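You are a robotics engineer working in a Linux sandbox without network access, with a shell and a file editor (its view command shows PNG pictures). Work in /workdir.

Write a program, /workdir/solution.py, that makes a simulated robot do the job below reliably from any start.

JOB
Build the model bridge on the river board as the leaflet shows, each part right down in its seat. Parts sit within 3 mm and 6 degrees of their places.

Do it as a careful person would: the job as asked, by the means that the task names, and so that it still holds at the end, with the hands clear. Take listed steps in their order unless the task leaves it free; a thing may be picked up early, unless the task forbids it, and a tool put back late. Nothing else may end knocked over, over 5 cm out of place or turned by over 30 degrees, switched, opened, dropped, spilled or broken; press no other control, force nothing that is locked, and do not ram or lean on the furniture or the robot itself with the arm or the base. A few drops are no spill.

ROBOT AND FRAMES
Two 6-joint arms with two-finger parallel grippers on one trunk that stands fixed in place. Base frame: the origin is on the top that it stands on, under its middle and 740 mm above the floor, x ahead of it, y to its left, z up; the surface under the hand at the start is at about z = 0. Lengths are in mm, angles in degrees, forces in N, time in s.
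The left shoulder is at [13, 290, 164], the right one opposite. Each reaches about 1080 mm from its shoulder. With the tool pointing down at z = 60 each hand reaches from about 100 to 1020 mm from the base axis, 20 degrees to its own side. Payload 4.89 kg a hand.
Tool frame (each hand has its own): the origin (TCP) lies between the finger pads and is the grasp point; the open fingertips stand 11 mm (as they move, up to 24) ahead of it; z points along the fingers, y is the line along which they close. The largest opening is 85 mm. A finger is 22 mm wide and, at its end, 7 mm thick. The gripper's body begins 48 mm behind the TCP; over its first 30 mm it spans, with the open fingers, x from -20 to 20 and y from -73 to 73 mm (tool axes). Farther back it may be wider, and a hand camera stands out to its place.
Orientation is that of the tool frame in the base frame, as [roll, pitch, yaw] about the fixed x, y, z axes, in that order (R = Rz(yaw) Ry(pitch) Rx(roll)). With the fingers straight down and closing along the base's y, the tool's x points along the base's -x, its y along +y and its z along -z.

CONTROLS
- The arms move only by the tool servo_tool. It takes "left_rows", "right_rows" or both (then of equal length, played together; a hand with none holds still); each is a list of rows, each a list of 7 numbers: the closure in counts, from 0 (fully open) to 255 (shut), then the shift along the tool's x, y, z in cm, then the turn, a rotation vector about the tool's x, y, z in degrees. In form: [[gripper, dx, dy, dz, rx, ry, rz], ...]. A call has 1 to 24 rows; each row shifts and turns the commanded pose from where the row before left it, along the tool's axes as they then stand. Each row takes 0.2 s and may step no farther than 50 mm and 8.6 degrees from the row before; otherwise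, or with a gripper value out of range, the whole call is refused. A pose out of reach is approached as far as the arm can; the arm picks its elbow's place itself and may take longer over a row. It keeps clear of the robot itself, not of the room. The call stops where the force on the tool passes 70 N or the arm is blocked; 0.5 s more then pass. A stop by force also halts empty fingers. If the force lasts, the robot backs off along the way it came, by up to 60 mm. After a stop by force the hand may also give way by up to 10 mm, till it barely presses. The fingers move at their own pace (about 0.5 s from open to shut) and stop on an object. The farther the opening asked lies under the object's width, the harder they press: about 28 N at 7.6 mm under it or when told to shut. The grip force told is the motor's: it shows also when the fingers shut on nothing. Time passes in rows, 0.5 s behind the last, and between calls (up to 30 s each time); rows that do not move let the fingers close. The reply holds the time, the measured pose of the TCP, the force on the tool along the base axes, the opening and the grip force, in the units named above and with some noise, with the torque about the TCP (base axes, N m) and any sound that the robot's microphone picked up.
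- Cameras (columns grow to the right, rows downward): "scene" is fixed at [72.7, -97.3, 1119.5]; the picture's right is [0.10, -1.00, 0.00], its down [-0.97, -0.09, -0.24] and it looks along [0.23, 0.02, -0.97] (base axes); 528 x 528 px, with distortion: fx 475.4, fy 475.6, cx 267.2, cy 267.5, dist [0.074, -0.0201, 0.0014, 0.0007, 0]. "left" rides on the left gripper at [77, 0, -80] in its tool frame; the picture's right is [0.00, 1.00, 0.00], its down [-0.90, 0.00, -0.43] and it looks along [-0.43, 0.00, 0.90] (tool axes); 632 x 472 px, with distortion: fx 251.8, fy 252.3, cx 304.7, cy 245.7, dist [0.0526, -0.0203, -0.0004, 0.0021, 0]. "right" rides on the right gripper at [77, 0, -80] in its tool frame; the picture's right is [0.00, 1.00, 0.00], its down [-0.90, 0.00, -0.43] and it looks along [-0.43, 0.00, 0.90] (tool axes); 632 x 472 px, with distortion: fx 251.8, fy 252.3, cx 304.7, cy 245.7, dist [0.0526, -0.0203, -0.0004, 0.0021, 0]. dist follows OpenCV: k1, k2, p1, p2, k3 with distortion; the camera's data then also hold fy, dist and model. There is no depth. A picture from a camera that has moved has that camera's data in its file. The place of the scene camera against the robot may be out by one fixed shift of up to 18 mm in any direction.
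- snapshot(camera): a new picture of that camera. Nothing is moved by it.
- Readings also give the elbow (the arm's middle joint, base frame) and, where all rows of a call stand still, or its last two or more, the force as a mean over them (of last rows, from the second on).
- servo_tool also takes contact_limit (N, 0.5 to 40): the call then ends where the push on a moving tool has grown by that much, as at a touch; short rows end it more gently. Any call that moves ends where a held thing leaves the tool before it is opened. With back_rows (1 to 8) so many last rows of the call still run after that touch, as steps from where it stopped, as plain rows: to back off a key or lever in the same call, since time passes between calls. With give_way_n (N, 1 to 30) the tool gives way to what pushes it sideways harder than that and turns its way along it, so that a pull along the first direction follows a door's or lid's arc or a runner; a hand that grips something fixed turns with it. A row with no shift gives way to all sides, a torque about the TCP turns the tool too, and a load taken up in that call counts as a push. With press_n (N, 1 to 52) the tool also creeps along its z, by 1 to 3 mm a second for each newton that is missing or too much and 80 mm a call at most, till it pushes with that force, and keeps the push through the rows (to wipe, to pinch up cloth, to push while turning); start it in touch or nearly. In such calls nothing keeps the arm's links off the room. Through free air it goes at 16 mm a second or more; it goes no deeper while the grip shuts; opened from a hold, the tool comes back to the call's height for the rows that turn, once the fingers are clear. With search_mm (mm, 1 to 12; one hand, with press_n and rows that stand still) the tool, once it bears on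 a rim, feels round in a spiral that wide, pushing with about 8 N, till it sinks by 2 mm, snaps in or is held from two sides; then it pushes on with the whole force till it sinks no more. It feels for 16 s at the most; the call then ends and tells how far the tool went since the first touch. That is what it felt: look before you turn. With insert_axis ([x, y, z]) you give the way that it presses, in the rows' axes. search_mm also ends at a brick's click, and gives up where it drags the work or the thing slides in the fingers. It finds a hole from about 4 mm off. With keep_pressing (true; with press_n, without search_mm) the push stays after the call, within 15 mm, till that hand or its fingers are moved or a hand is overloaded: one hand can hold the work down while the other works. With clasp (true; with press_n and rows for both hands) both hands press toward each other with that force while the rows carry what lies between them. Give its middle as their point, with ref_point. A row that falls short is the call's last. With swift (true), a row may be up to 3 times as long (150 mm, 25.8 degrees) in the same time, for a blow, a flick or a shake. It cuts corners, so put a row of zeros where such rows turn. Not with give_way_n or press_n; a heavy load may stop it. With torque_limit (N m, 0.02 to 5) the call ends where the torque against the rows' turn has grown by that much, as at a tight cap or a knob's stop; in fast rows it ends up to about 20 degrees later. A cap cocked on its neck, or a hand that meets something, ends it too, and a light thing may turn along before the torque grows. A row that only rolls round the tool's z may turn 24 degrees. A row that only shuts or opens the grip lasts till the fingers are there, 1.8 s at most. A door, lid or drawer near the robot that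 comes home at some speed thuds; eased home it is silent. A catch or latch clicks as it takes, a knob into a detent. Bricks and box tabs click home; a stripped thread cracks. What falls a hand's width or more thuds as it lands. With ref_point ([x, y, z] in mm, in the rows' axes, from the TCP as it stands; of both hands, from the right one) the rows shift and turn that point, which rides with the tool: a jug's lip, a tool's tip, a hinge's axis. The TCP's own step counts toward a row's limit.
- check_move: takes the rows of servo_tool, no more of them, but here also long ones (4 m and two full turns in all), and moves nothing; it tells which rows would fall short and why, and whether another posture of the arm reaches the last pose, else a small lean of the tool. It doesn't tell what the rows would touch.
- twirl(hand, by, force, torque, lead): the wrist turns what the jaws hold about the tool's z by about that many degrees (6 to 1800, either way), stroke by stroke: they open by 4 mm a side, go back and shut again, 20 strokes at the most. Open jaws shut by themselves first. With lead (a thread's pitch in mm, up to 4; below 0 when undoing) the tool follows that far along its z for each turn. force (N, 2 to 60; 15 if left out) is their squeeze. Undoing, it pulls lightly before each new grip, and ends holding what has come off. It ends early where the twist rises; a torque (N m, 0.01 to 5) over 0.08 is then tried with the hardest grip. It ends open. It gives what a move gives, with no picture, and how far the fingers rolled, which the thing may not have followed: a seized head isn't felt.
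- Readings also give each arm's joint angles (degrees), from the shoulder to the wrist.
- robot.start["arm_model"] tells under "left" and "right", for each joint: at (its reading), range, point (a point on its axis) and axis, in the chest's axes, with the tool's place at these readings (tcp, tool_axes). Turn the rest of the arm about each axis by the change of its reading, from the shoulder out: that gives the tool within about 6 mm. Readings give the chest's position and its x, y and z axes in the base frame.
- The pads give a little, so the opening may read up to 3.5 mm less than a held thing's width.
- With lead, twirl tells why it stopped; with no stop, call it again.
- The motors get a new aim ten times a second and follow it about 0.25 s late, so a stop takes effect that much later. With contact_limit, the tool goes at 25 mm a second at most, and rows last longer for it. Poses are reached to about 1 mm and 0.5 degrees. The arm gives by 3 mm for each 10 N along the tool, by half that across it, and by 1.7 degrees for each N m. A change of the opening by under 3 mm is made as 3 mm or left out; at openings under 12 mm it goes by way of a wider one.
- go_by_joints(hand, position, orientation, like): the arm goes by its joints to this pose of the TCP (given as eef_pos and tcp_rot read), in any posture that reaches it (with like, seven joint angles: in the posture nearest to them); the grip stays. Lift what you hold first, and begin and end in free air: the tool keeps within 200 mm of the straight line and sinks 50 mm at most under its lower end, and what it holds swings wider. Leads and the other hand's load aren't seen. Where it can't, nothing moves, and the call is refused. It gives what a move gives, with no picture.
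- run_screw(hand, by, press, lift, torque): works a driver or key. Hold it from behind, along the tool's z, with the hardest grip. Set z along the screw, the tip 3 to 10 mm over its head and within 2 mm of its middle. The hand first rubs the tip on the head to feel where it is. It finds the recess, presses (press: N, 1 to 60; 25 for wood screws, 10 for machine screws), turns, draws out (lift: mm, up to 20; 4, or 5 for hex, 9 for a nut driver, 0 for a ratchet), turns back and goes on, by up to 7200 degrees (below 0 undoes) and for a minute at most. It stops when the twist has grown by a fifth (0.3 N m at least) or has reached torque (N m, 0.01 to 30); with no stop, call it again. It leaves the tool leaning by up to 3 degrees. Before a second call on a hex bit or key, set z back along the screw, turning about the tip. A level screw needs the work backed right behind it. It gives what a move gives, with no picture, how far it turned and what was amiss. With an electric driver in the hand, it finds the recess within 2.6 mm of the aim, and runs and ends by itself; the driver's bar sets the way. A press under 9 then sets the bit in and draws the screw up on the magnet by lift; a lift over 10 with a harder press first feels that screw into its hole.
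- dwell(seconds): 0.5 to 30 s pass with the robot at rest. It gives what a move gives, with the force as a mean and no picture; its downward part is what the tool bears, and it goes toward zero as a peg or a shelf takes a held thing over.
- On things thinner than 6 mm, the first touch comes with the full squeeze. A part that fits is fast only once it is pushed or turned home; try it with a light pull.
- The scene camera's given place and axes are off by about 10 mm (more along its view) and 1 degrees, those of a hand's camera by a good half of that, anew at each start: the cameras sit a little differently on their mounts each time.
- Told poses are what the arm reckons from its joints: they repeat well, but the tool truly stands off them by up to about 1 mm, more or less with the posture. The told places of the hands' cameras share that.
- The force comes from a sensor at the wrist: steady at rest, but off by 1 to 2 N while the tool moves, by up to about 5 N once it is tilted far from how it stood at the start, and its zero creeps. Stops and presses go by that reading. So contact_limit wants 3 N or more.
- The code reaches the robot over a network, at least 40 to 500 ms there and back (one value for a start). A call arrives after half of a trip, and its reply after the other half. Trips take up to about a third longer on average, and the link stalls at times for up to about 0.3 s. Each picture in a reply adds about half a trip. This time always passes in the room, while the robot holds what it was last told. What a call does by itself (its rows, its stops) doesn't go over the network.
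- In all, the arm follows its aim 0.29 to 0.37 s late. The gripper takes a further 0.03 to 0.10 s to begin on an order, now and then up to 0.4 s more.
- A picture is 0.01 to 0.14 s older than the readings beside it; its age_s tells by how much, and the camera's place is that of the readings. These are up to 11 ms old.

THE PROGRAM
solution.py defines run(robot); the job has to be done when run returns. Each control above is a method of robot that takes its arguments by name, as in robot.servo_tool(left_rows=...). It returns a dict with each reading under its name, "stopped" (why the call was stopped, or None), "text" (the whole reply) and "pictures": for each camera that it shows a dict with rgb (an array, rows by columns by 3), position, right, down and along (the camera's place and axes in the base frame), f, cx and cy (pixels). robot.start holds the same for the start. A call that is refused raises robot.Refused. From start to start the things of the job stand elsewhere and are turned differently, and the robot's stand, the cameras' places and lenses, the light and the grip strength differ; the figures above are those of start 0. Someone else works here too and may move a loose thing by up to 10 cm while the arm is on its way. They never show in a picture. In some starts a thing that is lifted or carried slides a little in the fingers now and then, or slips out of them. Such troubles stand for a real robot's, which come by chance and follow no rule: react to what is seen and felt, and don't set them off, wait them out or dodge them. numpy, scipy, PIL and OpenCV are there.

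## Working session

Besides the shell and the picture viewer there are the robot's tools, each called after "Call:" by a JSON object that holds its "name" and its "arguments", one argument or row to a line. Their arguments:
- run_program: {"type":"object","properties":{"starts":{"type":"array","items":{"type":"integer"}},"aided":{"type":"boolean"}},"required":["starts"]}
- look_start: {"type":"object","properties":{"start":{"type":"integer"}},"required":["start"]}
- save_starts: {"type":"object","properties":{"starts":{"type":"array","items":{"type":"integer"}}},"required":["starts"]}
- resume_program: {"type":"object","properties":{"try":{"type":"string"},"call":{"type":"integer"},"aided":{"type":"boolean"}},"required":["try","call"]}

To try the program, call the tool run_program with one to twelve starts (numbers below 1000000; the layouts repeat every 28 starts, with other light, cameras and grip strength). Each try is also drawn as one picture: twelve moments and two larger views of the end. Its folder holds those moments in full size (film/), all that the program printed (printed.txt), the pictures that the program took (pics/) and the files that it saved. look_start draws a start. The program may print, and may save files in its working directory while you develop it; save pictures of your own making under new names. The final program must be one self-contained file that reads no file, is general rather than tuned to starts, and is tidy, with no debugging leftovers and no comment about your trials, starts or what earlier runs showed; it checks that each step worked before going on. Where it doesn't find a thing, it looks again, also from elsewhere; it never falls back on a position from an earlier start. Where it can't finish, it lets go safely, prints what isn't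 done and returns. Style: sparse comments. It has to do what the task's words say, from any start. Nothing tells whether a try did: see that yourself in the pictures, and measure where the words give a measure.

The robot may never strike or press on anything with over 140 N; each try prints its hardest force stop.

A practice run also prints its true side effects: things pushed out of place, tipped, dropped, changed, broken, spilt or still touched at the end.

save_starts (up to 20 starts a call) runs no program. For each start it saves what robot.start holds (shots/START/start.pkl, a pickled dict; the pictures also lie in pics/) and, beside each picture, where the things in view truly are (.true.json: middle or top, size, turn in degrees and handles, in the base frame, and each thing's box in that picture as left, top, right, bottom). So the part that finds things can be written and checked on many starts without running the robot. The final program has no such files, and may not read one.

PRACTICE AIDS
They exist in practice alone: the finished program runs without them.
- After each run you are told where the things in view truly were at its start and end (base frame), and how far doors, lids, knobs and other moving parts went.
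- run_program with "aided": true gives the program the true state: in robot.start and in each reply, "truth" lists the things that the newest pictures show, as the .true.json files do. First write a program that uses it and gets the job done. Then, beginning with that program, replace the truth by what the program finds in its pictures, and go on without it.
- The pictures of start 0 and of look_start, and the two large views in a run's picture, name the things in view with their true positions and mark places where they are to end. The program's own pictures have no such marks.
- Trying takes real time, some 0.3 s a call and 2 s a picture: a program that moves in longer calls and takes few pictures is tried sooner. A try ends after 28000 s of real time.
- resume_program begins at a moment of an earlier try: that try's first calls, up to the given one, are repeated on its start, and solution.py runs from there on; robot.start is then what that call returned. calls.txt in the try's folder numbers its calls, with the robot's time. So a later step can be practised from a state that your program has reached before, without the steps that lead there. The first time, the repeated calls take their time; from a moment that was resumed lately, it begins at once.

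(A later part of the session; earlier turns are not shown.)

View /workdir/runs/011_start0/film.png

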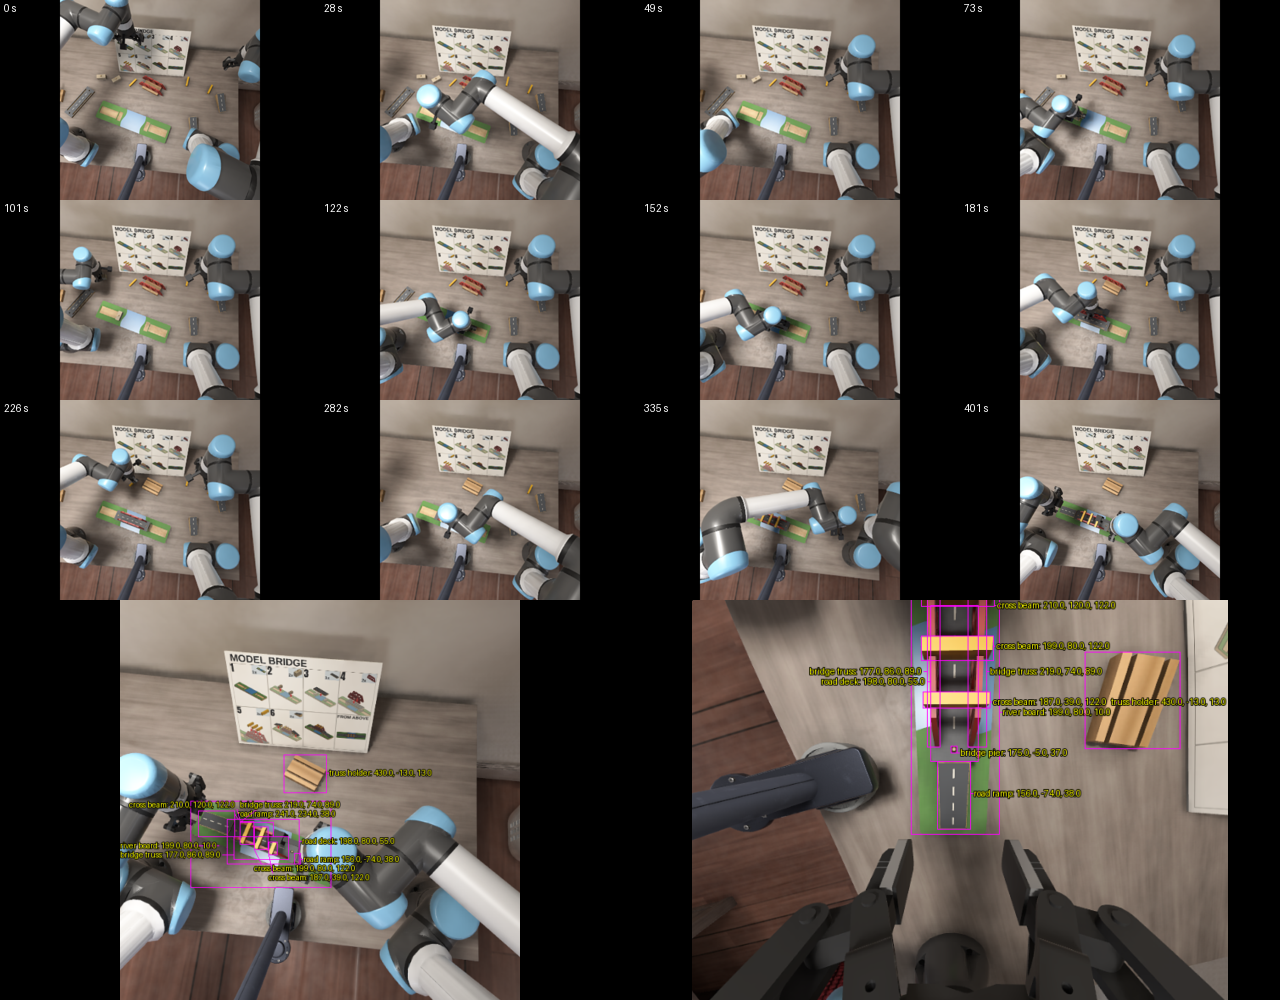

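```bash
cd /workdir && cat runs/011_start2/trace.txt; grep -v "confirm\|found\|lookout\| site\| held\| bearers" runs/011_start0/trace.txt | tail -45
```

```text
#4 lookout left [260.0 0.0 325.0] 360.00
#5 board left 338 0.91 [199.2 31.9] 79.93 [-0.0 0.6 -1.3 -0.3 0.5 0.2]
#5 leaflet [663.5 27.0] 0.66 0.65 0.66
#8 board left 410 0.90 [198.8 34.3] 79.99 [2.2 1.2 -0.8 -0.2 0.6 0.2]
#11 board left 246 0.90 [199.4 33.2] 80.08 [1.3 1.1 -0.9 -0.3 0.6 0.1]
#14 board left 302 0.92 [199.3 33.3] 80.08 [1.1 1.3 -0.8 -0.3 0.6 0.1]
#17 board left 189 0.91 [199.3 33.5] 79.98 [1.3 1.2 -0.9 -0.3 0.6 0.2]
#22 board right 410 0.88 [199.3 33.5] 79.73 [2.0 -2.0 -11.4 -0.1 0.2 -0.5]
#25 board right 254 0.89 [199.2 33.5] 79.74 [1.8 -5.1 -12.6 -0.6 0.2 -0.5]
#28 board right 325 0.91 [199.1 33.6] 79.74 [2.2 -4.8 -12.6 -0.5 0.1 -0.6]
#31 board right 204 0.90 [199.1 33.6] 79.70 [2.3 -4.7 -12.5 -0.5 0.1 -0.5]
#31 leaflet [564.0 -37.2] 0.68 0.63 1.65
#31 found rack [370.1 40.8] 82.81 0.58 0.63 1.00
#31 found deck [388.5 469.6] 159.49 0.64 0.70 0.95
#31 found ramp [119.8 -296.8] 140.25 0.72 0.92 0.86
#31 found ramp [280.6 -327.8] 91.67 0.64 0.80 1.00
#31 found beam [354.9 -93.3] 120.36 0.73 0.94 1.00
#31 found beam [394.5 -199.5] 40.32 0.93 0.96 1.00
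#31 found pier [408.9 337.5] 141.90 0.66 0.88 1.00
#31 found pier [314.9 322.1] 72.59 0.69 0.87 1.00
#31 found beam [460.2 -266.6] 52.35 0.73 0.85 0.99
#31 CHECKPOINT
#31 move pier left 1.12 [314.8 322.2 36.0] 162.59 0.17 44
#35 confirm pier 0.73 0.88 1.00 189 [0.7 0.6 1.0 -0.2 0.1 0.4]
#38 took False 24.00 [-0.7 -0.2 0.9 0.2 0.0 -0.2] [0.5 -0.0 1.1]
#44 STOP stopped in row 23 (left hand): the held thing left the tool; the commanded pose is now the measured one
#44 SETBACK the pier slipped out of the left hand 81.20 [225.7 173.7 93.1]
#46 lookout left [260.0 130.0 325.0] 180.00
#49 lookout left [260.0 130.0 325.0] 240.00
#52 lookout left [260.0 130.0 325.0] 240.00
#55 lookout right [390.0 -260.0 325.0] 300.00
#58 lookout right [130.0 -130.0 325.0] 300.00
#59 CHECKPOINT
#59 move pier left 1.49 [409.2 337.3 36.6] 231.90 0.61 44
#62 confirm pier 0.74 0.90 1.00 184 [0.8 -1.7 0.6 -0.7 0.6 -0.9]
#65 took False 24.00 [0.4 -0.1 -0.0 -0.2 0.2 0.0] [0.6 0.3 0.9]
#69  held 158 0.55 [0.1 -0.3 -0.0 -0.2 -0.4 -0.3] 0.55 [0.1 -0.3 0.0 -0.2 -0.4 -0.3]
#69  site 215 0.74 [-0.4 0.1 0.5 0.1 0.0 -0.0]
#71 SETBACK the left hand was stopped: it fell short 118.80 None
#116  right [-0.3 -1.7 -0.6 0.1 0.0 -0.0] [0.3 1.9 4.5] False
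#117  press [-0.4 -1.6 -0.6 0.1 0.0 -0.0] [1.1 2.3 7.9] False
#120 SEATED truss 115 0.80 [0.0 0.2 0.1 -0.5 -0.8 0.2] 0.78 [-0.3 0.1 -3.9 -0.6 0.3 0.1] 190.70
#120 CHECKPOINT
#120 move truss left 1.67 [450.8 -21.2 80.3] 67.15 0.29 26
#126 took False 6.00 [0.2 0.2 -0.2 0.0 -0.1 0.0] [-0.2 0.0 0.3]
#135  down [-0.1 -1.7 8.8 -9.9 0.1 0.1] [-0.2 0.1 -0.1] True
#136  slide [-0.0 1.8 5.7 -10.1 0.0 0.0] [0.2 -0.8 0.3] False
#137  right [-0.3 1.5 -0.2 -0.1 0.0 0.0] [1.2 1.4 6.4] False
#138  press [-0.4 1.4 -0.2 -0.1 0.0 0.0] [1.3 1.6 8.7] False
#141 SEATED truss 133 0.83 [0.0 -0.2 0.1 -0.1 -0.8 -0.1] 0.82 [-0.2 -0.3 -4.2 -0.1 0.0 -0.1] 222.00
#141 CHECKPOINT
#141 move beam left 1.49 [445.4 115.8 28.2] 142.89 0.23 30
#147 took False 10.00 [0.6 0.4 -0.2 0.1 0.2 -0.3] [-0.0 -0.1 0.6]
#157  down [-0.6 0.0 -0.6 -0.1 -0.1 0.2] [0.3 -0.4 1.3] False
#158  press [-0.3 -0.7 -0.7 -0.0 0.0 0.2] [0.1 0.1 7.8] False
#161 SEATED beam 100 0.78 [-0.2 -0.4 -0.4 0.0 -0.1 0.1] 0.78 [-0.1 -0.1 -0.9 0.4 -0.3 0.1] 257.00
#161 CHECKPOINT
#161 move beam right 1.78 [489.0 -232.5 28.2] 351.54 0.23 30
#167 took False 10.00 [-0.7 0.7 -0.1 -0.1 0.1 -0.3] [-0.0 -0.2 0.5]
#179  down [-0.2 -0.1 0.2 0.1 0.1 0.2] [-0.4 -0.1 3.1] False
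#180  press [0.2 -0.3 0.1 0.1 0.1 0.2] [-1.6 0.2 7.6] False
#183 SEATED beam 106 0.85 [-0.1 -0.0 0.2 -0.1 0.0 0.2] 0.85 [-0.2 0.0 0.3 0.0 0.5 0.1] 291.50
#183 CHECKPOINT
#183 move beam right 2.36 [451.7 -378.4 29.5] 336.72 10.09 30
#189 took False 10.00 [-0.5 0.4 0.5 -0.1 -0.1 -0.1] [0.1 -0.2 -0.2]
#198  down [-0.2 -0.4 -1.2 -0.0 0.2 0.1] [0.1 -0.2 1.6] False
#199  press [0.1 -0.7 -1.6 -0.0 0.2 0.1] [-1.3 0.0 8.0] False
#202 SEATED beam 100 0.83 [0.2 0.0 0.2 0.4 0.1 0.6] 0.83 [0.1 0.1 0.3 0.6 0.4 0.6] 320.20
#202 CHECKPOINT
#202 move ramp left 2.30 [216.7 -283.4 33.3] 9.24 0.55 64
#212 took False 44.00 [-0.5 -0.5 -0.8 0.2 -0.2 -0.4] [0.1 0.2 0.6]
#221  down [0.9 -0.8 4.0 -4.1 -1.7 -0.3] [-0.1 0.5 -0.0] False
#222  slide [-0.6 1.0 1.8 -4.4 -1.8 -0.3] [4.6 -4.4 2.2] False
#223  right [-0.5 1.1 0.1 -0.5 -0.3 -0.3] [-1.4 -1.9 5.3] False
#224  press [-0.5 1.1 0.0 -0.5 -0.3 -0.3] [-0.2 -2.1 7.4] False
#227 SEATED ramp 187 0.74 [0.4 0.7 -0.3 0.2 -1.2 0.2] 0.77 [0.2 5.9 -0.4 10.6 -0.7 4.2] 363.80
#227 CHECKPOINT
#227 move ramp right 2.83 [376.1 -443.8 34.8] 195.85 10.05 64
#233 took False 44.00 [0.1 -0.3 -1.1 0.0 0.3 -0.1] [-0.4 -0.3 0.7]
#242  down [1.2 -1.6 5.1 -3.7 -1.6 0.2] [-0.4 -0.0 -0.6] True
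#243  slide [-0.3 0.0 3.5 -4.3 -1.5 0.2] [4.6 -3.9 2.1] False
#244  right [-0.1 0.1 -0.7 -0.0 -0.0 0.1] [-0.5 -1.5 3.4] False
#245  press [0.0 0.1 -0.9 0.2 -0.0 0.1] [-2.0 -1.1 8.1] False
#248 SEATED ramp 192 0.73 [-0.5 0.0 -1.6 -0.1 0.3 -0.2] 0.76 [-2.5 -0.1 -4.8 -0.2 1.7 -0.2] 396.30
```

View /workdir/runs/011_start2/film.png

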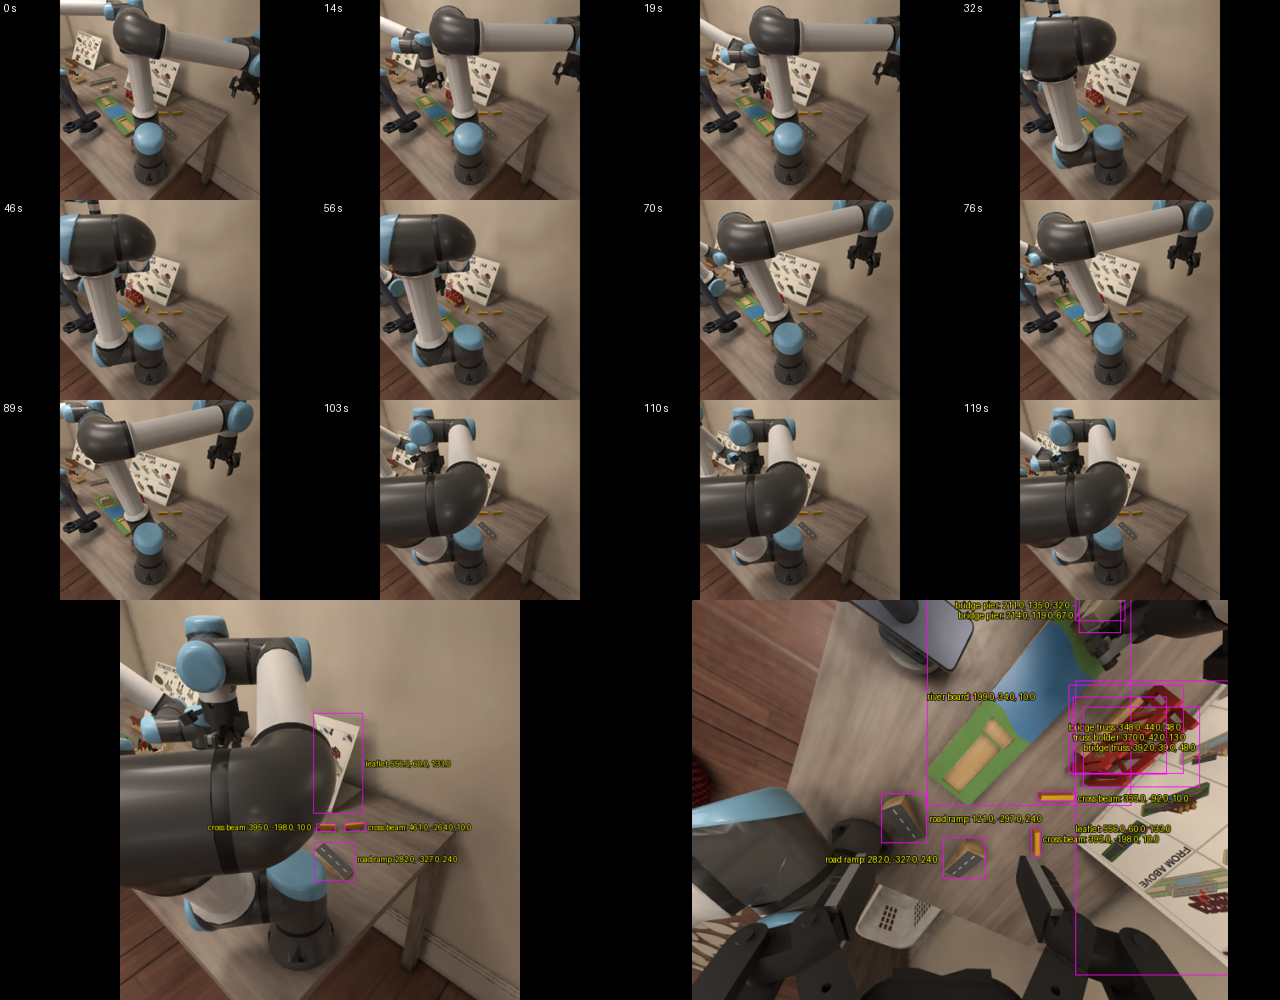

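Call:
{"name": "run_program", "arguments": {
  "starts": [3,4,5,6,8,9,10,11,12,13]
}}

```text
start 3: the program ran to its end; ended at 472 s after 276 calls; force stops 0; side effects: none; picture: runs/012_start3/film.png
truly, at the start (base frame, mm): river board middle [189.0, 3.0, 10.0], turned -85.0 degrees; bridge pier middle [86.0, 264.0, 23.0], turned -86.0 degrees; road ramp middle [411.0, -296.0, 24.0], turned 17.0 degrees; bridge pier middle [240.0, 352.0, 23.0], turned -123.0 degrees; road ramp middle [327.0, -454.0, 24.0], turned -171.0 degrees; road deck middle [461.0, 329.0, 7.0], turned 13.0 degrees; bridge truss middle [307.0, 47.0, 48.0], turned -85.0 degrees; bridge truss middle [351.0, 50.0, 48.0], turned -85.0 degrees; cross beam middle [328.0, -234.0, 10.0], turned 92.0 degrees; cross beam middle [373.0, -112.0, 10.0], turned -24.0 degrees; cross beam middle [316.0, -184.0, 10.0], turned -107.0 degrees; leaflet middle [561.0, 18.0, 133.0], turned -89.0 degrees; truss holder middle [329.0, 49.0, 13.0], turned -85.0 degrees
truly, at the end (base frame, mm): river board middle [189.0, 4.0, 10.0], turned -85.0 degrees; bridge pier middle [182.0, 91.0, 37.0], turned -85.0 degrees; road ramp middle [204.0, -156.0, 38.0], turned 95.0 degrees; bridge pier middle [198.0, -84.0, 37.0], turned -85.0 degrees; road ramp middle [176.0, 163.0, 38.0], turned -85.0 degrees; road deck middle [190.0, 3.0, 55.0], turned 95.0 degrees; bridge truss middle [212.0, 5.0, 89.0], turned -85.0 degrees; bridge truss middle [168.0, 1.0, 89.0], turned -85.0 degrees; cross beam middle [194.0, -39.0, 122.0], turned 95.0 degrees; cross beam middle [187.0, 46.0, 122.0], turned -85.0 degrees; cross beam middle [190.0, 3.0, 122.0], turned -85.0 degrees; truss holder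 middle [330.0, 49.0, 13.0], turned -86.0 degrees; leaflet middle [561.0, 18.0, 133.0], turned -89.0 degrees
no way was found to take a pier to its seat

start 4: the program ran to its end; ended at 493 s after 267 calls; force stops 0; side effects: none; picture: runs/012_start4/film.png
truly, at the start (base frame, mm): river board middle [198.0, -32.0, 10.0], turned -87.0 degrees; bridge pier middle [374.0, 240.0, 23.0], turned 160.0 degrees; road ramp middle [446.0, -395.0, 24.0], turned 125.0 degrees; bridge pier middle [449.0, 330.0, 23.0], turned -65.0 degrees; road ramp middle [322.0, -337.0, 24.0], turned 176.0 degrees; road deck middle [229.0, 450.0, 7.0], turned -10.0 degrees; bridge truss middle [381.0, 17.0, 48.0], turned -69.0 degrees; bridge truss middle [422.0, 33.0, 48.0], turned -69.0 degrees; cross beam middle [343.0, 145.0, 10.0], turned -153.0 degrees; cross beam middle [301.0, -240.0, 10.0], turned -160.0 degrees; cross beam middle [418.0, -116.0, 10.0], turned 176.0 degrees; leaflet middle [596.0, 41.0, 133.0], turned -91.0 degrees; truss holder middle [401.0, 25.0, 13.0], turned -69.0 degrees
truly, at the end (base frame, mm): river board middle [198.0, -32.0, 10.0], turned -87.0 degrees; bridge pier middle [194.0, 56.0, 37.0], turned 93.0 degrees; road ramp middle [205.0, -192.0, 38.0], turned 93.0 degrees; bridge pier middle [202.0, -120.0, 37.0], turned -87.0 degrees; road ramp middle [322.0, -337.0, 24.0], turned 176.0 degrees; road deck middle [198.0, -31.0, 55.0], turned -87.0 degrees; bridge truss middle [220.0, -30.0, 89.0], turned -87.0 degrees; bridge truss middle [176.0, -32.0, 89.0], turned -87.0 degrees; cross beam middle [197.0, 11.0, 122.0], turned -87.0 degrees; cross beam middle [201.0, -73.0, 122.0], turned -88.0 degrees;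 cross beam middle [198.0, -31.0, 122.0], turned 93.0 degrees; truss holder middle [401.0, 25.0, 13.0], turned -69.0 degrees
the ramp is no longer where it was
the ramp is no longer where it was
the ramp is no longer where it was
the ramp is no longer where it was

start 5: the program ran to its end; ended at 62 s after 41 calls; force stops 0; side effects: bridge pier1 is still touched; picture: runs/012_start5/film.png
truly, at the start (base frame, mm): river board middle [140.0, 68.0, 10.0], turned -91.0 degrees; bridge pier middle [307.0, 236.0, 23.0], turned 21.0 degrees; road ramp middle [221.0, -219.0, 24.0], turned -8.0 degrees; bridge pier middle [-82.0, 80.0, 23.0], turned -135.0 degrees; road ramp middle [350.0, -345.0, 24.0], turned -122.0 degrees; road deck middle [218.0, 410.0, 7.0], turned -43.0 degrees; bridge truss middle [264.0, 65.0, 48.0], turned -110.0 degrees; bridge truss middle [306.0, 50.0, 48.0], turned -110.0 degrees; cross beam middle [244.0, 239.0, 10.0], turned 49.0 degrees; cross beam middle [376.0, -234.0, 10.0], turned -92.0 degrees; leaflet middle [457.0, 51.0, 133.0], turned -90.0 degrees; truss holder middle [285.0, 57.0, 13.0], turned -110.0 degrees
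truly, at the end (base frame, mm): river board middle [140.0, 68.0, 10.0], turned -91.0 degrees; bridge pier middle [307.0, 236.0, 23.0], turned 21.0 degrees; road ramp middle [221.0, -219.0, 24.0], turned -8.0 degrees; bridge pier middle [-82.0, 79.0, 47.0], turned -135.0 degrees; road ramp middle [350.0, -345.0, 24.0], turned -122.0 degrees; road deck middle [218.0, 410.0, 7.0], turned -43.0 degrees; bridge truss middle [264.0, 65.0, 48.0], turned -110.0 degrees; bridge truss middle [306.0, 50.0, 48.0], turned -110.0 degrees; cross beam middle [244.0, 239.0, 10.0], turned 49.0 degrees; cross beam middle [75.0, -283.0, 10.0], turned 21.0 degrees; cross beam middle [376.0, -234.0, 10.0], turned -92.0 degrees; truss holder middle [285.0, 57.0, 13.0], turned -110.0 degrees
no way was found to carry the pier

start 6: the program ran to its end; ended at 365 s after 234 calls; force stops 0; side effects: bridge ramp1 is still touched; picture: runs/012_start6/film.png
truly, at the start (base frame, mm): river board middle [240.0, 14.0, 10.0], turned -84.0 degrees; bridge pier middle [455.0, 230.0, 23.0], turned 22.0 degrees; road ramp middle [390.0, -265.0, 24.0], turned -33.0 degrees; bridge pier middle [384.0, 195.0, 23.0], turned -38.0 degrees; road ramp middle [256.0, -320.0, 24.0], turned -7.0 degrees; road deck middle [232.0, 404.0, 7.0], turned 148.0 degrees; bridge truss middle [409.0, -64.0, 48.0], turned -75.0 degrees; bridge truss middle [451.0, -52.0, 48.0], turned -75.0 degrees; cross beam middle [506.0, -329.0, 10.0], turned 50.0 degrees; cross beam middle [396.0, -170.0, 10.0], turned 87.0 degrees; cross beam middle [535.0, -239.0, 10.0], turned 123.0 degrees; leaflet middle [613.0, 79.0, 133.0], turned -91.0 degrees; truss holder middle [430.0, -58.0, 13.0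], turned -75.0 degrees
truly, at the end (base frame, mm): river board middle [239.0, 14.0, 10.0], turned -84.0 degrees; bridge pier middle [248.0, -73.0, 37.0], turned 95.0 degrees; road ramp middle [255.0, -145.0, 38.0], turned 96.0 degrees; bridge pier middle [231.0, 102.0, 37.0], turned -84.0 degrees; road ramp middle [256.0, -320.0, 47.0], turned -7.0 degrees; road deck middle [239.0, 14.0, 55.0], turned 96.0 degrees; bridge truss middle [261.0, 17.0, 89.0], turned -84.0 degrees; bridge truss middle [217.0, 13.0, 89.0], turned -84.0 degrees; cross beam middle [235.0, 57.0, 122.0], turned 96.0 degrees; cross beam middle [243.0, -27.0, 122.0], turned 96.0 degrees; cross beam middle [239.0, 15.0, 122.0], turned 96.0 degrees; truss holder middle [430.0, -58.0, 13.0], turned -75.0 degrees
no way was found to carry the ramp

start 8: the program ran to its end; ended at 414 s after 254 calls; force stops 0; side effects: none; picture: runs/012_start8/film.png
truly, at the start (base frame, mm): river board middle [270.0, 62.0, 10.0], turned -93.0 degrees; bridge pier middle [437.0, 183.0, 23.0], turned 163.0 degrees; road ramp middle [359.0, -237.0, 24.0], turned -161.0 degrees; bridge pier middle [51.0, 183.0, 23.0], turned 147.0 degrees; road ramp middle [198.0, -280.0, 24.0], turned -3.0 degrees; road deck middle [372.0, 358.0, 7.0], turned 0.0 degrees; bridge truss middle [392.0, 28.0, 48.0], turned -94.0 degrees; bridge truss middle [436.0, 24.0, 48.0], turned -94.0 degrees; cross beam middle [496.0, -345.0, 10.0], turned -142.0 degrees; cross beam middle [434.0, -115.0, 10.0], turned -104.0 degrees; cross beam middle [500.0, -249.0, 10.0], turned 103.0 degrees; leaflet middle [594.0, 37.0, 133.0], turned -93.0 degrees; truss holder middle [414.0, 26.0, 13.0], turned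 -94.0 degrees
truly, at the end (base frame, mm): river board middle [271.0, 62.0, 10.0], turned -93.0 degrees; bridge pier middle [276.0, 149.0, 37.0], turned 87.0 degrees; road ramp middle [262.0, -98.0, 38.0], turned 87.0 degrees; bridge pier middle [266.0, -26.0, 37.0], turned 87.0 degrees; road ramp middle [280.0, 221.0, 38.0], turned -93.0 degrees; road deck middle [271.0, 61.0, 55.0], turned 86.0 degrees; bridge truss middle [293.0, 60.0, 89.0], turned -94.0 degrees; bridge truss middle [249.0, 63.0, 89.0], turned -94.0 degrees; cross beam middle [271.0, 62.0, 122.0], turned -94.0 degrees; cross beam middle [268.0, 20.0, 122.0], turned -93.0 degrees; cross beam middle [274.0, 104.0, 122.0], turned 86.0 degrees; truss holder middle [414.0, 26.0, 13.0], turned -94.0 degrees; leaflet middle [594.0, 37.0, 133.0], turned -93.0 degrees

start 9: the program ran to its end; ended at 127 s after 100 calls; force stops 0; side effects: none; picture: runs/012_start9/film.png
truly, at the start (base frame, mm): river board middle [297.0, 23.0, 10.0], turned -91.0 degrees; bridge pier middle [295.0, 293.0, 23.0], turned -115.0 degrees; road ramp middle [117.0, 36.0, 24.0], turned 56.0 degrees; bridge pier middle [415.0, 185.0, 23.0], turned -151.0 degrees; road ramp middle [526.0, -331.0, 24.0], turned 5.0 degrees; road deck middle [325.0, 457.0, 7.0], turned -3.0 degrees; bridge truss middle [399.0, -12.0, 48.0], turned -84.0 degrees; bridge truss middle [443.0, -7.0, 48.0], turned -84.0 degrees; cross beam middle [245.0, -307.0, 10.0], turned 89.0 degrees; cross beam middle [430.0, -246.0, 10.0], turned -93.0 degrees; cross beam middle [321.0, -262.0, 10.0], turned 120.0 degrees; leaflet middle [598.0, -37.0, 133.0], turned -92.0 degrees; truss holder middle [421.0, -9.0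, 13.0], turned -84.0 degrees
truly, at the end (base frame, mm): river board middle [297.0, 23.0, 10.0], turned -91.0 degrees; bridge pier middle [295.0, 293.0, 23.0], turned -115.0 degrees; road ramp middle [117.0, 36.0, 24.0], turned 56.0 degrees; bridge pier middle [415.0, 185.0, 23.0], turned -151.0 degrees; road ramp middle [526.0, -331.0, 24.0], turned 5.0 degrees; road deck middle [325.0, 457.0, 7.0], turned -3.0 degrees; bridge truss middle [399.0, -12.0, 48.0], turned -84.0 degrees; bridge truss middle [443.0, -7.0, 48.0], turned -84.0 degrees; cross beam middle [245.0, -307.0, 10.0], turned 89.0 degrees; cross beam middle [430.0, -246.0, 10.0], turned -93.0 degrees; cross beam middle [321.0, -262.0, 10.0], turned 120.0 degrees; truss holder middle [421.0, -9.0, 13.0], turned -84.0 degrees; leaflet middle [598.0, -37.0, 133.0], turned -92.0 degrees
no way was found to take a pier to its seat
no way was found to take a pier to its seat
no way was found to take a pier to its seat
no way was found to take a pier to its seat

start 10: the program ran to its end; ended at 378 s after 221 calls; force stops 0; side effects: bridge truss1 is still touched; picture: runs/012_start10/film.png
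truly, at the start (base frame, mm): river board middle [183.0, -11.0, 10.0], turned -91.0 degrees; bridge pier middle [318.0, 187.0, 23.0], turned 100.0 degrees; road ramp middle [339.0, -204.0, 24.0], turned 168.0 degrees; bridge pier middle [302.0, 121.0, 23.0], turned -73.0 degrees; road ramp middle [352.0, -431.0, 24.0], turned 101.0 degrees; road deck middle [333.0, 344.0, 7.0], turned -110.0 degrees; bridge truss middle [290.0, -55.0, 48.0], turned -97.0 degrees; bridge truss middle [334.0, -60.0, 48.0], turned -97.0 degrees; cross beam middle [208.0, -317.0, 10.0], turned 130.0 degrees; cross beam middle [317.0, -284.0, 10.0], turned 13.0 degrees; cross beam middle [458.0, -313.0, 10.0], turned -23.0 degrees; leaflet middle [555.0, -44.0, 133.0], turned -88.0 degrees; truss holder middle [312.0, -58.0, 13.0], turned -97.0 degrees
truly, at the end (base frame, mm): river board middle [182.0, -11.0, 10.0], turned -91.0 degrees; bridge pier middle [183.0, 77.0, 37.0], turned 89.0 degrees; road ramp middle [339.0, -204.0, 24.0], turned 168.0 degrees; bridge pier middle [181.0, -99.0, 37.0], turned -91.0 degrees; road ramp middle [352.0, -431.0, 24.0], turned 101.0 degrees; road deck middle [182.0, -12.0, 55.0], turned -91.0 degrees; bridge truss middle [205.0, -12.0, 89.0], turned -91.0 degrees; bridge truss middle [161.0, -13.0, 105.0], turned -90.0 degrees; cross beam middle [208.0, -317.0, 10.0], turned 130.0 degrees; cross beam middle [458.0, -313.0, 10.0], turned -23.0 degrees; truss holder middle [312.0, -58.0, 13.0], turned -97.0 degrees; antler piece middle [265.0, 499.0, 56.0], turned -90.0 degrees; leaflet middle [555.0, -44.0, 133.0], turned -88.0 degrees; moose muzzle middle [265.0, 537.0, 38.0], turned -90.0 degrees; fir sapling middle [265.0, 575.0, 44.0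], turned -90.0 degrees; slotted holder middle [265.0, 575.0, 13.0], turned -90.0 degrees
the truss would not go into its seat

start 11: the program crashed; ended at 81 s after 51 calls; force stops 0; side effects: none; picture: runs/012_start11/film.png
truly, at the start (base frame, mm): river board middle [200.0, -15.0, 10.0], turned -89.0 degrees; bridge pier middle [361.0, 167.0, 23.0], turned 22.0 degrees; road ramp middle [189.0, -310.0, 24.0], turned -170.0 degrees; bridge pier middle [226.0, 282.0, 23.0], turned -50.0 degrees; road ramp middle [289.0, -453.0, 24.0], turned 159.0 degrees; road deck middle [274.0, 365.0, 7.0], turned 3.0 degrees; bridge truss middle [303.0, -24.0, 48.0], turned -83.0 degrees; bridge truss middle [347.0, -19.0, 48.0], turned -83.0 degrees; cross beam middle [504.0, -241.0, 10.0], turned 89.0 degrees; cross beam middle [372.0, -362.0, 10.0], turned 160.0 degrees; cross beam middle [361.0, -147.0, 10.0], turned 52.0 degrees; leaflet middle [557.0, 30.0, 133.0], turned -91.0 degrees; truss holder middle [325.0, -21.0, 13.0], turned -83.0 degrees
truly, at the end (base frame, mm): river board middle [200.0, -15.0, 10.0], turned -89.0 degrees; bridge pier middle [361.0, 167.0, 23.0], turned 22.0 degrees; road ramp middle [189.0, -310.0, 24.0], turned -170.0 degrees; bridge pier middle [226.0, 282.0, 23.0], turned -50.0 degrees; road ramp middle [289.0, -453.0, 24.0], turned 159.0 degrees; road deck middle [274.0, 365.0, 7.0], turned 3.0 degrees; bridge truss middle [303.0, -24.0, 48.0], turned -83.0 degrees; bridge truss middle [347.0, -19.0, 48.0], turned -83.0 degrees; cross beam middle [504.0, -241.0, 10.0], turned 89.0 degrees; cross beam middle [372.0, -362.0, 10.0], turned 160.0 degrees; cross beam middle [361.0, -147.0, 10.0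], turned 52.0 degrees; moose scarf middle [266.0, 618.0, 43.0], turned -91.0 degrees; fir sapling middle [267.0, 655.0, 44.0], turned -91.0 degrees; fir sapling middle [265.0, 580.0, 44.0], turned -91.0 degrees; antler piece middle [264.0, 507.0, 56.0], turned -91.0 degrees; moose muzzle middle [265.0, 542.0, 38.0], turned -91.0 degrees
Traceback (most recent call last):
  File "solution.py", line 1515, in run
    Builder(robot).build()
    ~~~~~~~~~~~~~~~~~~~~^^
  File "solution.py", line 1494, in build
    self.search(STEPS, self.room.site.T[:3, 3], 450, 10)
    ~~~~~~~~~~~^^^^^^^^^^^^^^^^^^^^^^^^^^^^^^^^^^^^^^^^^
  File "solution.py", line 1282, in search
    view = self.room.look_further(focus, width)
  File "solution.py", line 1122, in look_further
    if self.arms.travel(hand, T):
       ~~~~~~~~~~~~~~~~^^^^^^^^^
  File "solution.py", line 917, in travel
    self.play(hand, path, still=2)
    ~~~~~~~~~^^^^^^^^^^^^^^^^^^^^^
  File "solution.py", line 850, in play
    raise Setback(f"the {hand} hand was stopped: {stop}")
<run_path>.Setback: the left hand was stopped: stopped in row 21 (left hand): the arm was blocked (upper arm on something outside); the commanded pose is now the measured one

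start 12: the program ran to its end; ended at 426 s after 272 calls; force stops 0; side effects: none; picture: runs/012_start12/film.png
truly, at the start (base frame, mm): river board middle [275.0, -30.0, 10.0], turned -90.0 degrees; bridge pier middle [236.0, 279.0, 23.0], turned 167.0 degrees; road ramp middle [92.0, -197.0, 24.0], turned -17.0 degrees; bridge pier middle [441.0, 111.0, 23.0], turned -32.0 degrees; road ramp middle [415.0, -186.0, 24.0], turned 148.0 degrees; road deck middle [405.0, 354.0, 7.0], turned -58.0 degrees; bridge truss middle [413.0, -26.0, 48.0], turned -93.0 degrees; bridge truss middle [457.0, -28.0, 48.0], turned -93.0 degrees; cross beam middle [178.0, 53.0, 10.0], turned -34.0 degrees; cross beam middle [322.0, -388.0, 10.0], turned 17.0 degrees; cross beam middle [528.0, -316.0, 10.0], turned -130.0 degrees; leaflet middle [600.0, -34.0, 133.0], turned -89.0 degrees; truss holder middle [435.0, -27.0, 13.0], turned -93.0 degrees
truly, at the end (base frame, mm): river board middle [275.0, -29.0, 10.0], turned -90.0 degrees; bridge pier middle [275.0, -117.0, 37.0], turned 90.0 degrees; road ramp middle [276.0, 130.0, 38.0], turned -90.0 degrees; bridge pier middle [275.0, 59.0, 37.0], turned -90.0 degrees; road ramp middle [275.0, -189.0, 38.0], turned 90.0 degrees; road deck middle [275.0, -28.0, 55.0], turned -90.0 degrees; bridge truss middle [297.0, -28.0, 89.0], turned -90.0 degrees; bridge truss middle [253.0, -28.0, 89.0], turned -90.0 degrees; cross beam middle [276.0, 14.0, 122.0], turned -90.0 degrees; cross beam middle [275.0, -28.0, 122.0], turned 89.0 degrees; cross beam middle [275.0, -70.0, 122.0], turned -90.0 degrees; truss holder middle [435.0, -27.0, 13.0], turned -93.0 degrees; leaflet middle [600.0, -34.0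, 133.0], turned -89.0 degrees; antler piece middle [315.0, 499.0, 56.0], turned -90.0 degrees

start 13: the program ran to its end; ended at 238 s after 137 calls; force stops 0; side effects: bridge truss1 is still touched; picture: runs/012_start13/film.png
truly, at the start (base frame, mm): river board middle [238.0, -382.0, 10.0], turned -85.0 degrees; bridge pier middle [342.0, -63.0, 23.0], turned -148.0 degrees; road ramp middle [459.0, -799.0, 24.0], turned 149.0 degrees; bridge pier middle [456.0, -162.0, 23.0], turned 156.0 degrees; road ramp middle [172.0, -743.0, 24.0], turned 150.0 degrees; road deck middle [238.0, 47.0, 7.0], turned -8.0 degrees; bridge truss middle [351.0, -386.0, 48.0], turned -87.0 degrees; bridge truss middle [395.0, -383.0, 48.0], turned -87.0 degrees; cross beam middle [358.0, -237.0, 10.0], turned -57.0 degrees; cross beam middle [365.0, -630.0, 10.0], turned -44.0 degrees; cross beam middle [290.0, -804.0, 10.0], turned 47.0 degrees; truss holder middle [373.0, -385.0, 13.0], turned -87.0 degrees; leaflet middle [604.0, -359.0, 133.0], turned -89.0 degrees; antler piece middle [315.0, 149.0, 56.0], turned -90.0 degrees; moose muzzle middle [315.0, 187.0, 38.0], turned -90.0 degrees
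truly, at the end (base frame, mm): river board middle [238.0, -382.0, 10.0], turned -85.0 degrees; bridge pier middle [231.0, -295.0, 37.0], turned -85.0 degrees; road ramp middle [459.0, -799.0, 24.0], turned 149.0 degrees; bridge pier middle [245.0, -470.0, 37.0], turned 95.0 degrees; road ramp middle [172.0, -743.0, 24.0], turned 150.0 degrees; road deck middle [239.0, -383.0, 55.0], turned -86.0 degrees; bridge truss middle [261.0, -381.0, 89.0], turned -86.0 degrees; bridge truss middle [395.0, -383.0, 71.0], turned -87.0 degrees; cross beam middle [358.0, -237.0, 10.0], turned -57.0 degrees; cross beam middle [365.0, -630.0, 10.0], turned -44.0 degrees; cross beam middle [290.0, -804.0, 10.0], turned 47.0 degrees; truss holder middle [373.0, -385.0, 13.0], turned -86.0 degrees; leaflet middle [604.0, -359.0, 133.0], turned -89.0 degrees
no way was found to carry the truss
```

```bash
cd /workdir; for s in 11 9; do echo == $s; cat runs/012_start$s/trace.txt | cut -c1-130 | grep -v " board " | tail -32; done; echo == 5; tail -8 runs/012_start5/trace.txt; echo == 4; grep -n "ramp" runs/012_start4/trace.txt | cut -c1-130| tail -24
```

```text
== 11
#4 lookout left [260.0 0.0 325.0] 360.00
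#7 lookout left [390.0 0.0 325.0] 360.00
#8 leaflet [556.6 4.9] 0.45 0.47 1.33
#34 leaflet [556.5 9.6] 0.64 0.44 2.16
#34 found rack [324.9 -21.8] 96.95 0.55 0.62 1.00
#34 found deck [275.2 364.4] 3.25 0.66 0.66 1.00
#34 found ramp [188.0 -310.6] -170.19 0.57 0.77 0.88
#34 found ramp [289.4 -453.6] 159.26 0.75 0.82 0.65
#34 found beam [360.5 -147.9] 51.56 0.94 0.94 1.00
#34 found beam [371.8 -363.9] 160.22 0.78 0.91 1.00
#34 found pier [226.2 280.7] 129.51 0.52 0.85 1.00
#34 found pier [361.4 165.6] 22.22 0.49 0.81 1.00
#34 found beam [503.4 -241.9] 88.48 0.74 0.91 1.00
#34 confirm pier 0.68 0.26 1.00 258 [0.3 0.3 -0.3 -0.3 0.1 0.2]
#34 doubt pier 0.60 0.14 0.80 181
#34 gone pier [361.4 165.6] 0.12
#34 doubt deck 0.59 0.35 0.96 307
#34 doubt pier 0.70 0.08 1.00 255
#34 gone pier [225.8 280.8] 0.08
#36 lookout left [390.0 390.0 325.0] 60.00
#37 leaflet [556.3 840.6] 0.84 0.48 0.49
#37 found pier [226.6 281.0] 128.91 0.64 0.84 0.82
#39 lookout right [390.0 -390.0 325.0] 300.00
#42 lookout left [0.0 130.0 325.0] 360.00
#45 lookout right [0.0 -130.0 325.0] 360.00
#48 lookout right [0.0 -650.0 325.0] 360.00
#51 STOP stopped in row 21 (left hand): the arm was blocked (upper arm on something outside); the commanded pose is now the measur
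== 9
#45 found beam [321.9 -261.3] 119.90 0.79 0.89 1.00
#45 found beam [245.6 -307.1] 90.18 0.83 0.95 1.00
#45 found deck [323.6 456.5] 177.33 0.83 0.22 0.95
#47 lookout left [390.0 520.0 325.0] 60.00
#48 doubt deck 0.70 -0.15 1.00 330
#48 gone deck [323.6 456.5] -0.14
#50 lookout right [130.0 0.0 325.0] 360.00
#53 lookout right [0.0 -130.0 325.0] 360.00
#56 lookout right [390.0 -520.0 325.0] 300.00
#59 lookout left [0.0 130.0 325.0] 360.00
#62 lookout left [0.0 650.0 325.0] 360.00
#65 lookout right [130.0 -650.0 325.0] 300.00
#66 leaflet [-90.8 -918.4] 0.47 0.33 0.59
#68 lookout left [260.0 650.0 325.0] 360.00
#71 lookout left [0.0 130.0 325.0] 300.00
#75 lookout right [0.0 -130.0 325.0] 180.00
#78 lookout left [0.0 130.0 325.0] 300.00
#81 lookout right [0.0 -130.0 325.0] 180.00
#82 CHECKPOINT
#82 SETBACK no way was found to take a pier to its seat 112.00 None
#84 lookout right [260.0 0.0 325.0] 180.00
#87 lookout right [390.0 0.0 325.0] 180.00
#88 CHECKPOINT
#88 SETBACK no way was found to take a pier to its seat 117.70 None
#90 lookout right [390.0 0.0 325.0] 180.00
#93 lookout right [130.0 0.0 325.0] 180.00
#94 CHECKPOINT
#94 SETBACK no way was found to take a pier to its seat 122.10 None
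#96 lookout right [260.0 0.0 325.0] 180.00
#99 lookout right [390.0 0.0 325.0] 180.00
#100 CHECKPOINT
#100 SETBACK no way was found to take a pier to its seat 126.90 None
== 5
#31 found pier [306.3 236.6] 21.28 0.59 0.92 1.00
#31 found pier [-82.3 78.8] 45.26 0.68 0.96 1.00
#31 found beam [75.4 -282.8] 21.48 0.78 0.90 0.82
#31 CHECKPOINT
#31 move pier left 9.23 [-87.2 84.0 37.9] 135.48 30.31 44
#37 confirm pier 0.91 0.96 1.00 105 [-0.4 0.8 0.4 0.3 -0.3 0.0]
#40 took False 24.00 [0.5 0.0 -0.2 0.1 0.1 0.2] [-0.6 0.9 2.3]
#41 SETBACK no way was found to carry the pier 61.90 None
== 4
14:#31 found ramp [322.5 -336.7] 176.35 0.66 0.83 1.00
15:#31 found ramp [446.5 -393.3] 125.49 0.61 0.78 1.00
131:#204 move ramp right 1.37 [438.3 -381.5 33.4] 125.49 0.71 64
132:#207 confirm ramp 0.51 0.69 1.00 210 [-2.2 -0.1 1.2 -0.3 -0.4 0.0]
142:#225 SEATED ramp 174 0.68 [0.1 0.3 0.3 -0.6 -0.9 0.0] 0.68 [0.3 -0.2 0.1 -1.6 -1.4 -0.3] 407.30
144:#225 move ramp left 2.41 [308.7 -335.2 33.1] 176.35 1.05 64
145:#231 doubt ramp 0.43 0.62 1.00 210
146:#231 SETBACK the ramp is no longer where it was 421.60 [322.5 -336.7 -0.3]
148:#237 found ramp [323.1 -337.6] 175.81 0.65 0.69 1.00
150:#237 move ramp left 2.41 [309.2 -336.6 33.1] 175.81 0.20 64
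151:#243 doubt ramp 0.44 0.70 1.00 210
152:#243 SETBACK the ramp is no longer where it was 445.30 [323.1 -337.6 -0.4]
154:#249 found ramp [323.6 -337.2] 175.90 0.67 0.70 1.00
156:#249 move ramp left 2.41 [309.8 -336.2 33.2] 175.90 0.18 64
157:#255 doubt ramp 0.44 0.67 1.00 210
158:#255 SETBACK the ramp is no longer where it was 468.80 [323.6 -337.2 -0.3]
160:#261 found ramp [323.3 -337.5] 175.93 0.65 0.69 1.00
162:#261 move ramp left 2.41 [309.5 -336.5 33.1] 175.93 0.24 64
163:#267 doubt ramp 0.45 0.65 1.00 210
164:#267 SETBACK the ramp is no longer where it was 492.20 [323.3 -337.5 -0.4]
```

```bash
cd /workdir && echo == 10; tail -62 runs/012_start10/trace.txt | cut -c1-130 | grep -v "site"; echo == 3; grep -B8 -A6 SETBACK runs/012_start3/trace.txt | cut -c1-130
```

```text
== 10
#133  press [0.2 -1.7 0.3 -0.1 0.1 0.0] [-1.3 1.4 7.9] False
#136 SEATED truss 116 0.85 [-0.1 -0.2 -0.5 -0.6 0.1 0.2] 0.85 [-0.0 -0.2 -0.5 -0.6 0.1 0.2] 231.00
#136 CHECKPOINT
#136 move truss right 2.84 [333.2 -59.7 80.7] 83.67 0.27 26
#139 confirm rack 0.83 0.79 0.95 438 [-0.0 -0.3 -0.5 -0.1 -0.1 -0.0]
#142 took False 6.00 [0.1 -0.1 -0.5 0.0 0.1 -0.2] [-0.1 0.0 0.6]
#146  held 206 0.72 [0.7 0.2 0.6 -0.5 -1.4 0.3] 0.78 [-0.0 -0.2 -9.7 -0.6 0.7 0.2]
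#146  bearers 249 0.90 [0.0 -0.1 0.0 -0.0 0.0 0.1]
#149  held 207 0.70 [-0.0 0.1 -0.1 0.1 0.0 0.0] 0.72 [0.2 0.1 -0.2 0.1 -2.7 0.0]
#149  bearers 323 0.87 [0.0 -0.2 0.0 -0.0 0.0 0.1]
#151  down [0.2 -0.1 12.6 -9.8 -0.2 -0.1] [-0.3 0.7 -1.5] True
#152  slide [0.8 1.5 12.0 -10.1 0.0 -0.0] [-1.8 -0.4 2.2] False
#153  right [0.1 1.3 7.1 -0.1 -0.0 0.0] [-1.3 0.6 5.5] False
#154  press [0.5 1.1 7.0 -0.1 -0.0 0.0] [-1.8 0.8 8.7] False
#157  held 204 0.70 [1.2 -0.0 0.3 0.0 -1.2 -0.1] 0.73 [1.3 0.0 0.1 0.0 -2.8 -0.0]
#157  bearers 327 0.74 [-0.1 -0.1 0.3 -0.0 0.2 0.0]
#159  down [0.1 0.1 12.8 -9.9 -0.3 0.1] [-0.8 1.3 0.6] True
#160  slide [-0.1 1.1 12.8 -10.2 -0.3 0.1] [0.0 -0.8 2.6] False
#161  right [-0.3 0.9 6.6 0.2 -0.1 0.1] [-1.6 0.1 5.1] False
#162  press [-0.3 1.0 6.6 0.3 -0.1 0.1] [-1.6 0.5 8.4] False
#166  down [0.5 -0.8 15.6 -10.0 0.1 -0.1] [-1.7 0.4 0.9] True
#167  slide [-0.2 1.4 15.3 -10.1 0.1 -0.2] [-1.6 -0.8 2.4] False
#168  right [-0.8 1.0 11.1 0.0 0.0 -0.1] [-5.7 0.8 5.3] False
#169  press [-1.1 1.0 10.8 0.0 0.0 -0.1] [-6.6 0.8 7.8] False
#173  down [0.5 -2.1 14.8 -10.3 -0.2 -0.2] [-0.8 0.1 0.6] True
#174  slide [1.0 1.2 14.2 -10.4 -0.3 -0.2] [-1.0 -0.7 2.8] False
#175  right [0.7 1.2 6.0 -0.3 -0.2 -0.1] [-0.5 0.4 2.8] False
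#176  press [0.9 1.1 6.0 -0.3 -0.1 -0.1] [-1.7 0.9 8.4] False
#179  held 205 0.68 [0.9 0.0 -1.5 -0.0 -0.8 0.2] 0.68 [-1.8 0.1 0.1 0.0 -0.7 0.1]
#179  bearers 329 0.65 [0.0 -0.2 0.2 -0.0 0.1 -0.0]
#181  down [0.2 -0.7 13.0 -9.7 -0.0 0.0] [-0.6 -0.2 0.4] True
#182  slide [0.4 2.0 11.9 -9.8 0.1 0.1] [-1.4 -0.3 1.6] False
#183  right [0.2 2.2 4.3 0.1 0.3 0.2] [-1.7 0.5 5.8] False
#184  press [0.4 2.1 4.3 0.1 0.3 0.2] [-1.6 0.9 8.0] False
#188  down [0.7 -1.2 13.0 -9.8 -0.1 -0.3] [-0.5 0.1 0.8] True
#189  slide [0.2 1.9 12.0 -10.0 -0.2 -0.1] [-0.6 -1.5 0.7] False
#190  right [0.5 1.2 4.3 0.0 -0.1 -0.0] [-1.3 -1.1 4.3] False
#191  press [0.5 1.5 4.2 -0.2 -0.1 -0.0] [-0.2 -1.9 7.6] False
#195  down [0.5 -1.0 13.4 -9.8 -0.2 -0.2] [-0.4 0.4 0.6] True
#196  slide [0.5 1.9 12.8 -9.9 -0.2 -0.2] [-0.8 -0.7 2.5] False
#197  right [0.4 0.7 13.3 0.0 -0.1 -0.0] [-0.8 0.9 8.0] False
#198  press [0.3 0.7 13.3 0.0 -0.1 -0.0] [-0.2 0.7 7.9] False
#201  held 203 0.60 [0.6 -0.0 0.2 0.1 -0.7 0.0] 0.63 [0.7 0.0 0.1 0.1 -2.2 0.1]
#201  bearers 315 0.70 [0.1 -0.3 -0.1 -0.0 0.0 0.2]
#203  down [-0.2 -0.7 14.6 -10.1 0.0 -0.2] [-0.8 0.1 1.0] True
#204  slide [-0.2 1.9 13.8 -10.2 0.0 -0.2] [-0.6 -0.5 2.4] False
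#205  right [-0.2 1.0 14.3 0.0 0.1 0.0] [-1.1 0.7 7.4] False
#206  press [-0.0 0.9 14.2 0.0 0.1 0.0] [-1.3 1.0 8.6] False
#210  down [0.1 -1.1 14.2 -10.1 0.0 -0.1] [-0.8 -0.3 1.1] True
#211  slide [0.1 2.1 13.6 -10.1 -0.1 -0.2] [-1.7 -0.4 1.9] False
#212  right [0.5 0.8 14.3 -0.2 0.1 -0.1] [-2.5 1.4 6.8] False
#213  press [0.8 0.7 14.3 -0.2 0.1 -0.2] [-3.0 1.4 8.1] False
#217  down [0.2 -1.5 14.3 -9.9 -0.1 0.1] [-0.0 0.2 0.3] True
#218  slide [0.5 1.3 13.8 -10.1 -0.1 0.1] [0.3 -0.6 3.1] False
#219  right [0.7 0.2 14.1 -0.2 -0.0 0.3] [-0.5 1.2 8.3] False
#220  press [0.8 0.1 14.0 -0.2 -0.0 0.3] [-0.7 1.0 8.6] False
#221 SETBACK the truss would not go into its seat 377.40 None
== 3
#34 leaflet [555.7 890.4] 0.84 0.39 0.36
#36 lookout right [390.0 -260.0 325.0] 300.00
#37 found ramp [326.2 -454.4] -171.00 0.73 0.76 1.00
#37 CHECKPOINT
#37 move pier right 1.86 [86.9 263.4 36.2] 184.41 0.47 44
#37 move pier right 3.36 [86.9 263.4 36.2] 4.41 0.47 44
#37 move pier right 5.37 [84.5 263.3 37.7] 184.43 9.54 44
#37 move pier right 6.87 [89.3 263.6 37.7] 184.40 10.46 44
#37 SETBACK no way was found to take a pier to its seat 53.10 None
#37 CHECKPOINT
#37 move pier left 7.77 [87.2 258.8 34.6] 94.15 29.89 76
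#40 confirm pier 0.81 1.00 0.86 151 [0.3 0.7 -0.3 -0.2 -0.4 -0.3]
#43 took False 56.10 [0.6 0.4 -0.2 -0.0 0.2 -0.1] [-1.1 1.4 4.2]
#47  held 222 0.67 [1.3 0.2 -0.8 0.0 0.2 -0.1] 0.68 [1.9 0.2 -1.0 -0.0 0.3 -0.1]
#47  site 100 0.91 [-0.7 0.0 0.3 0.1 0.1 -0.1]
```

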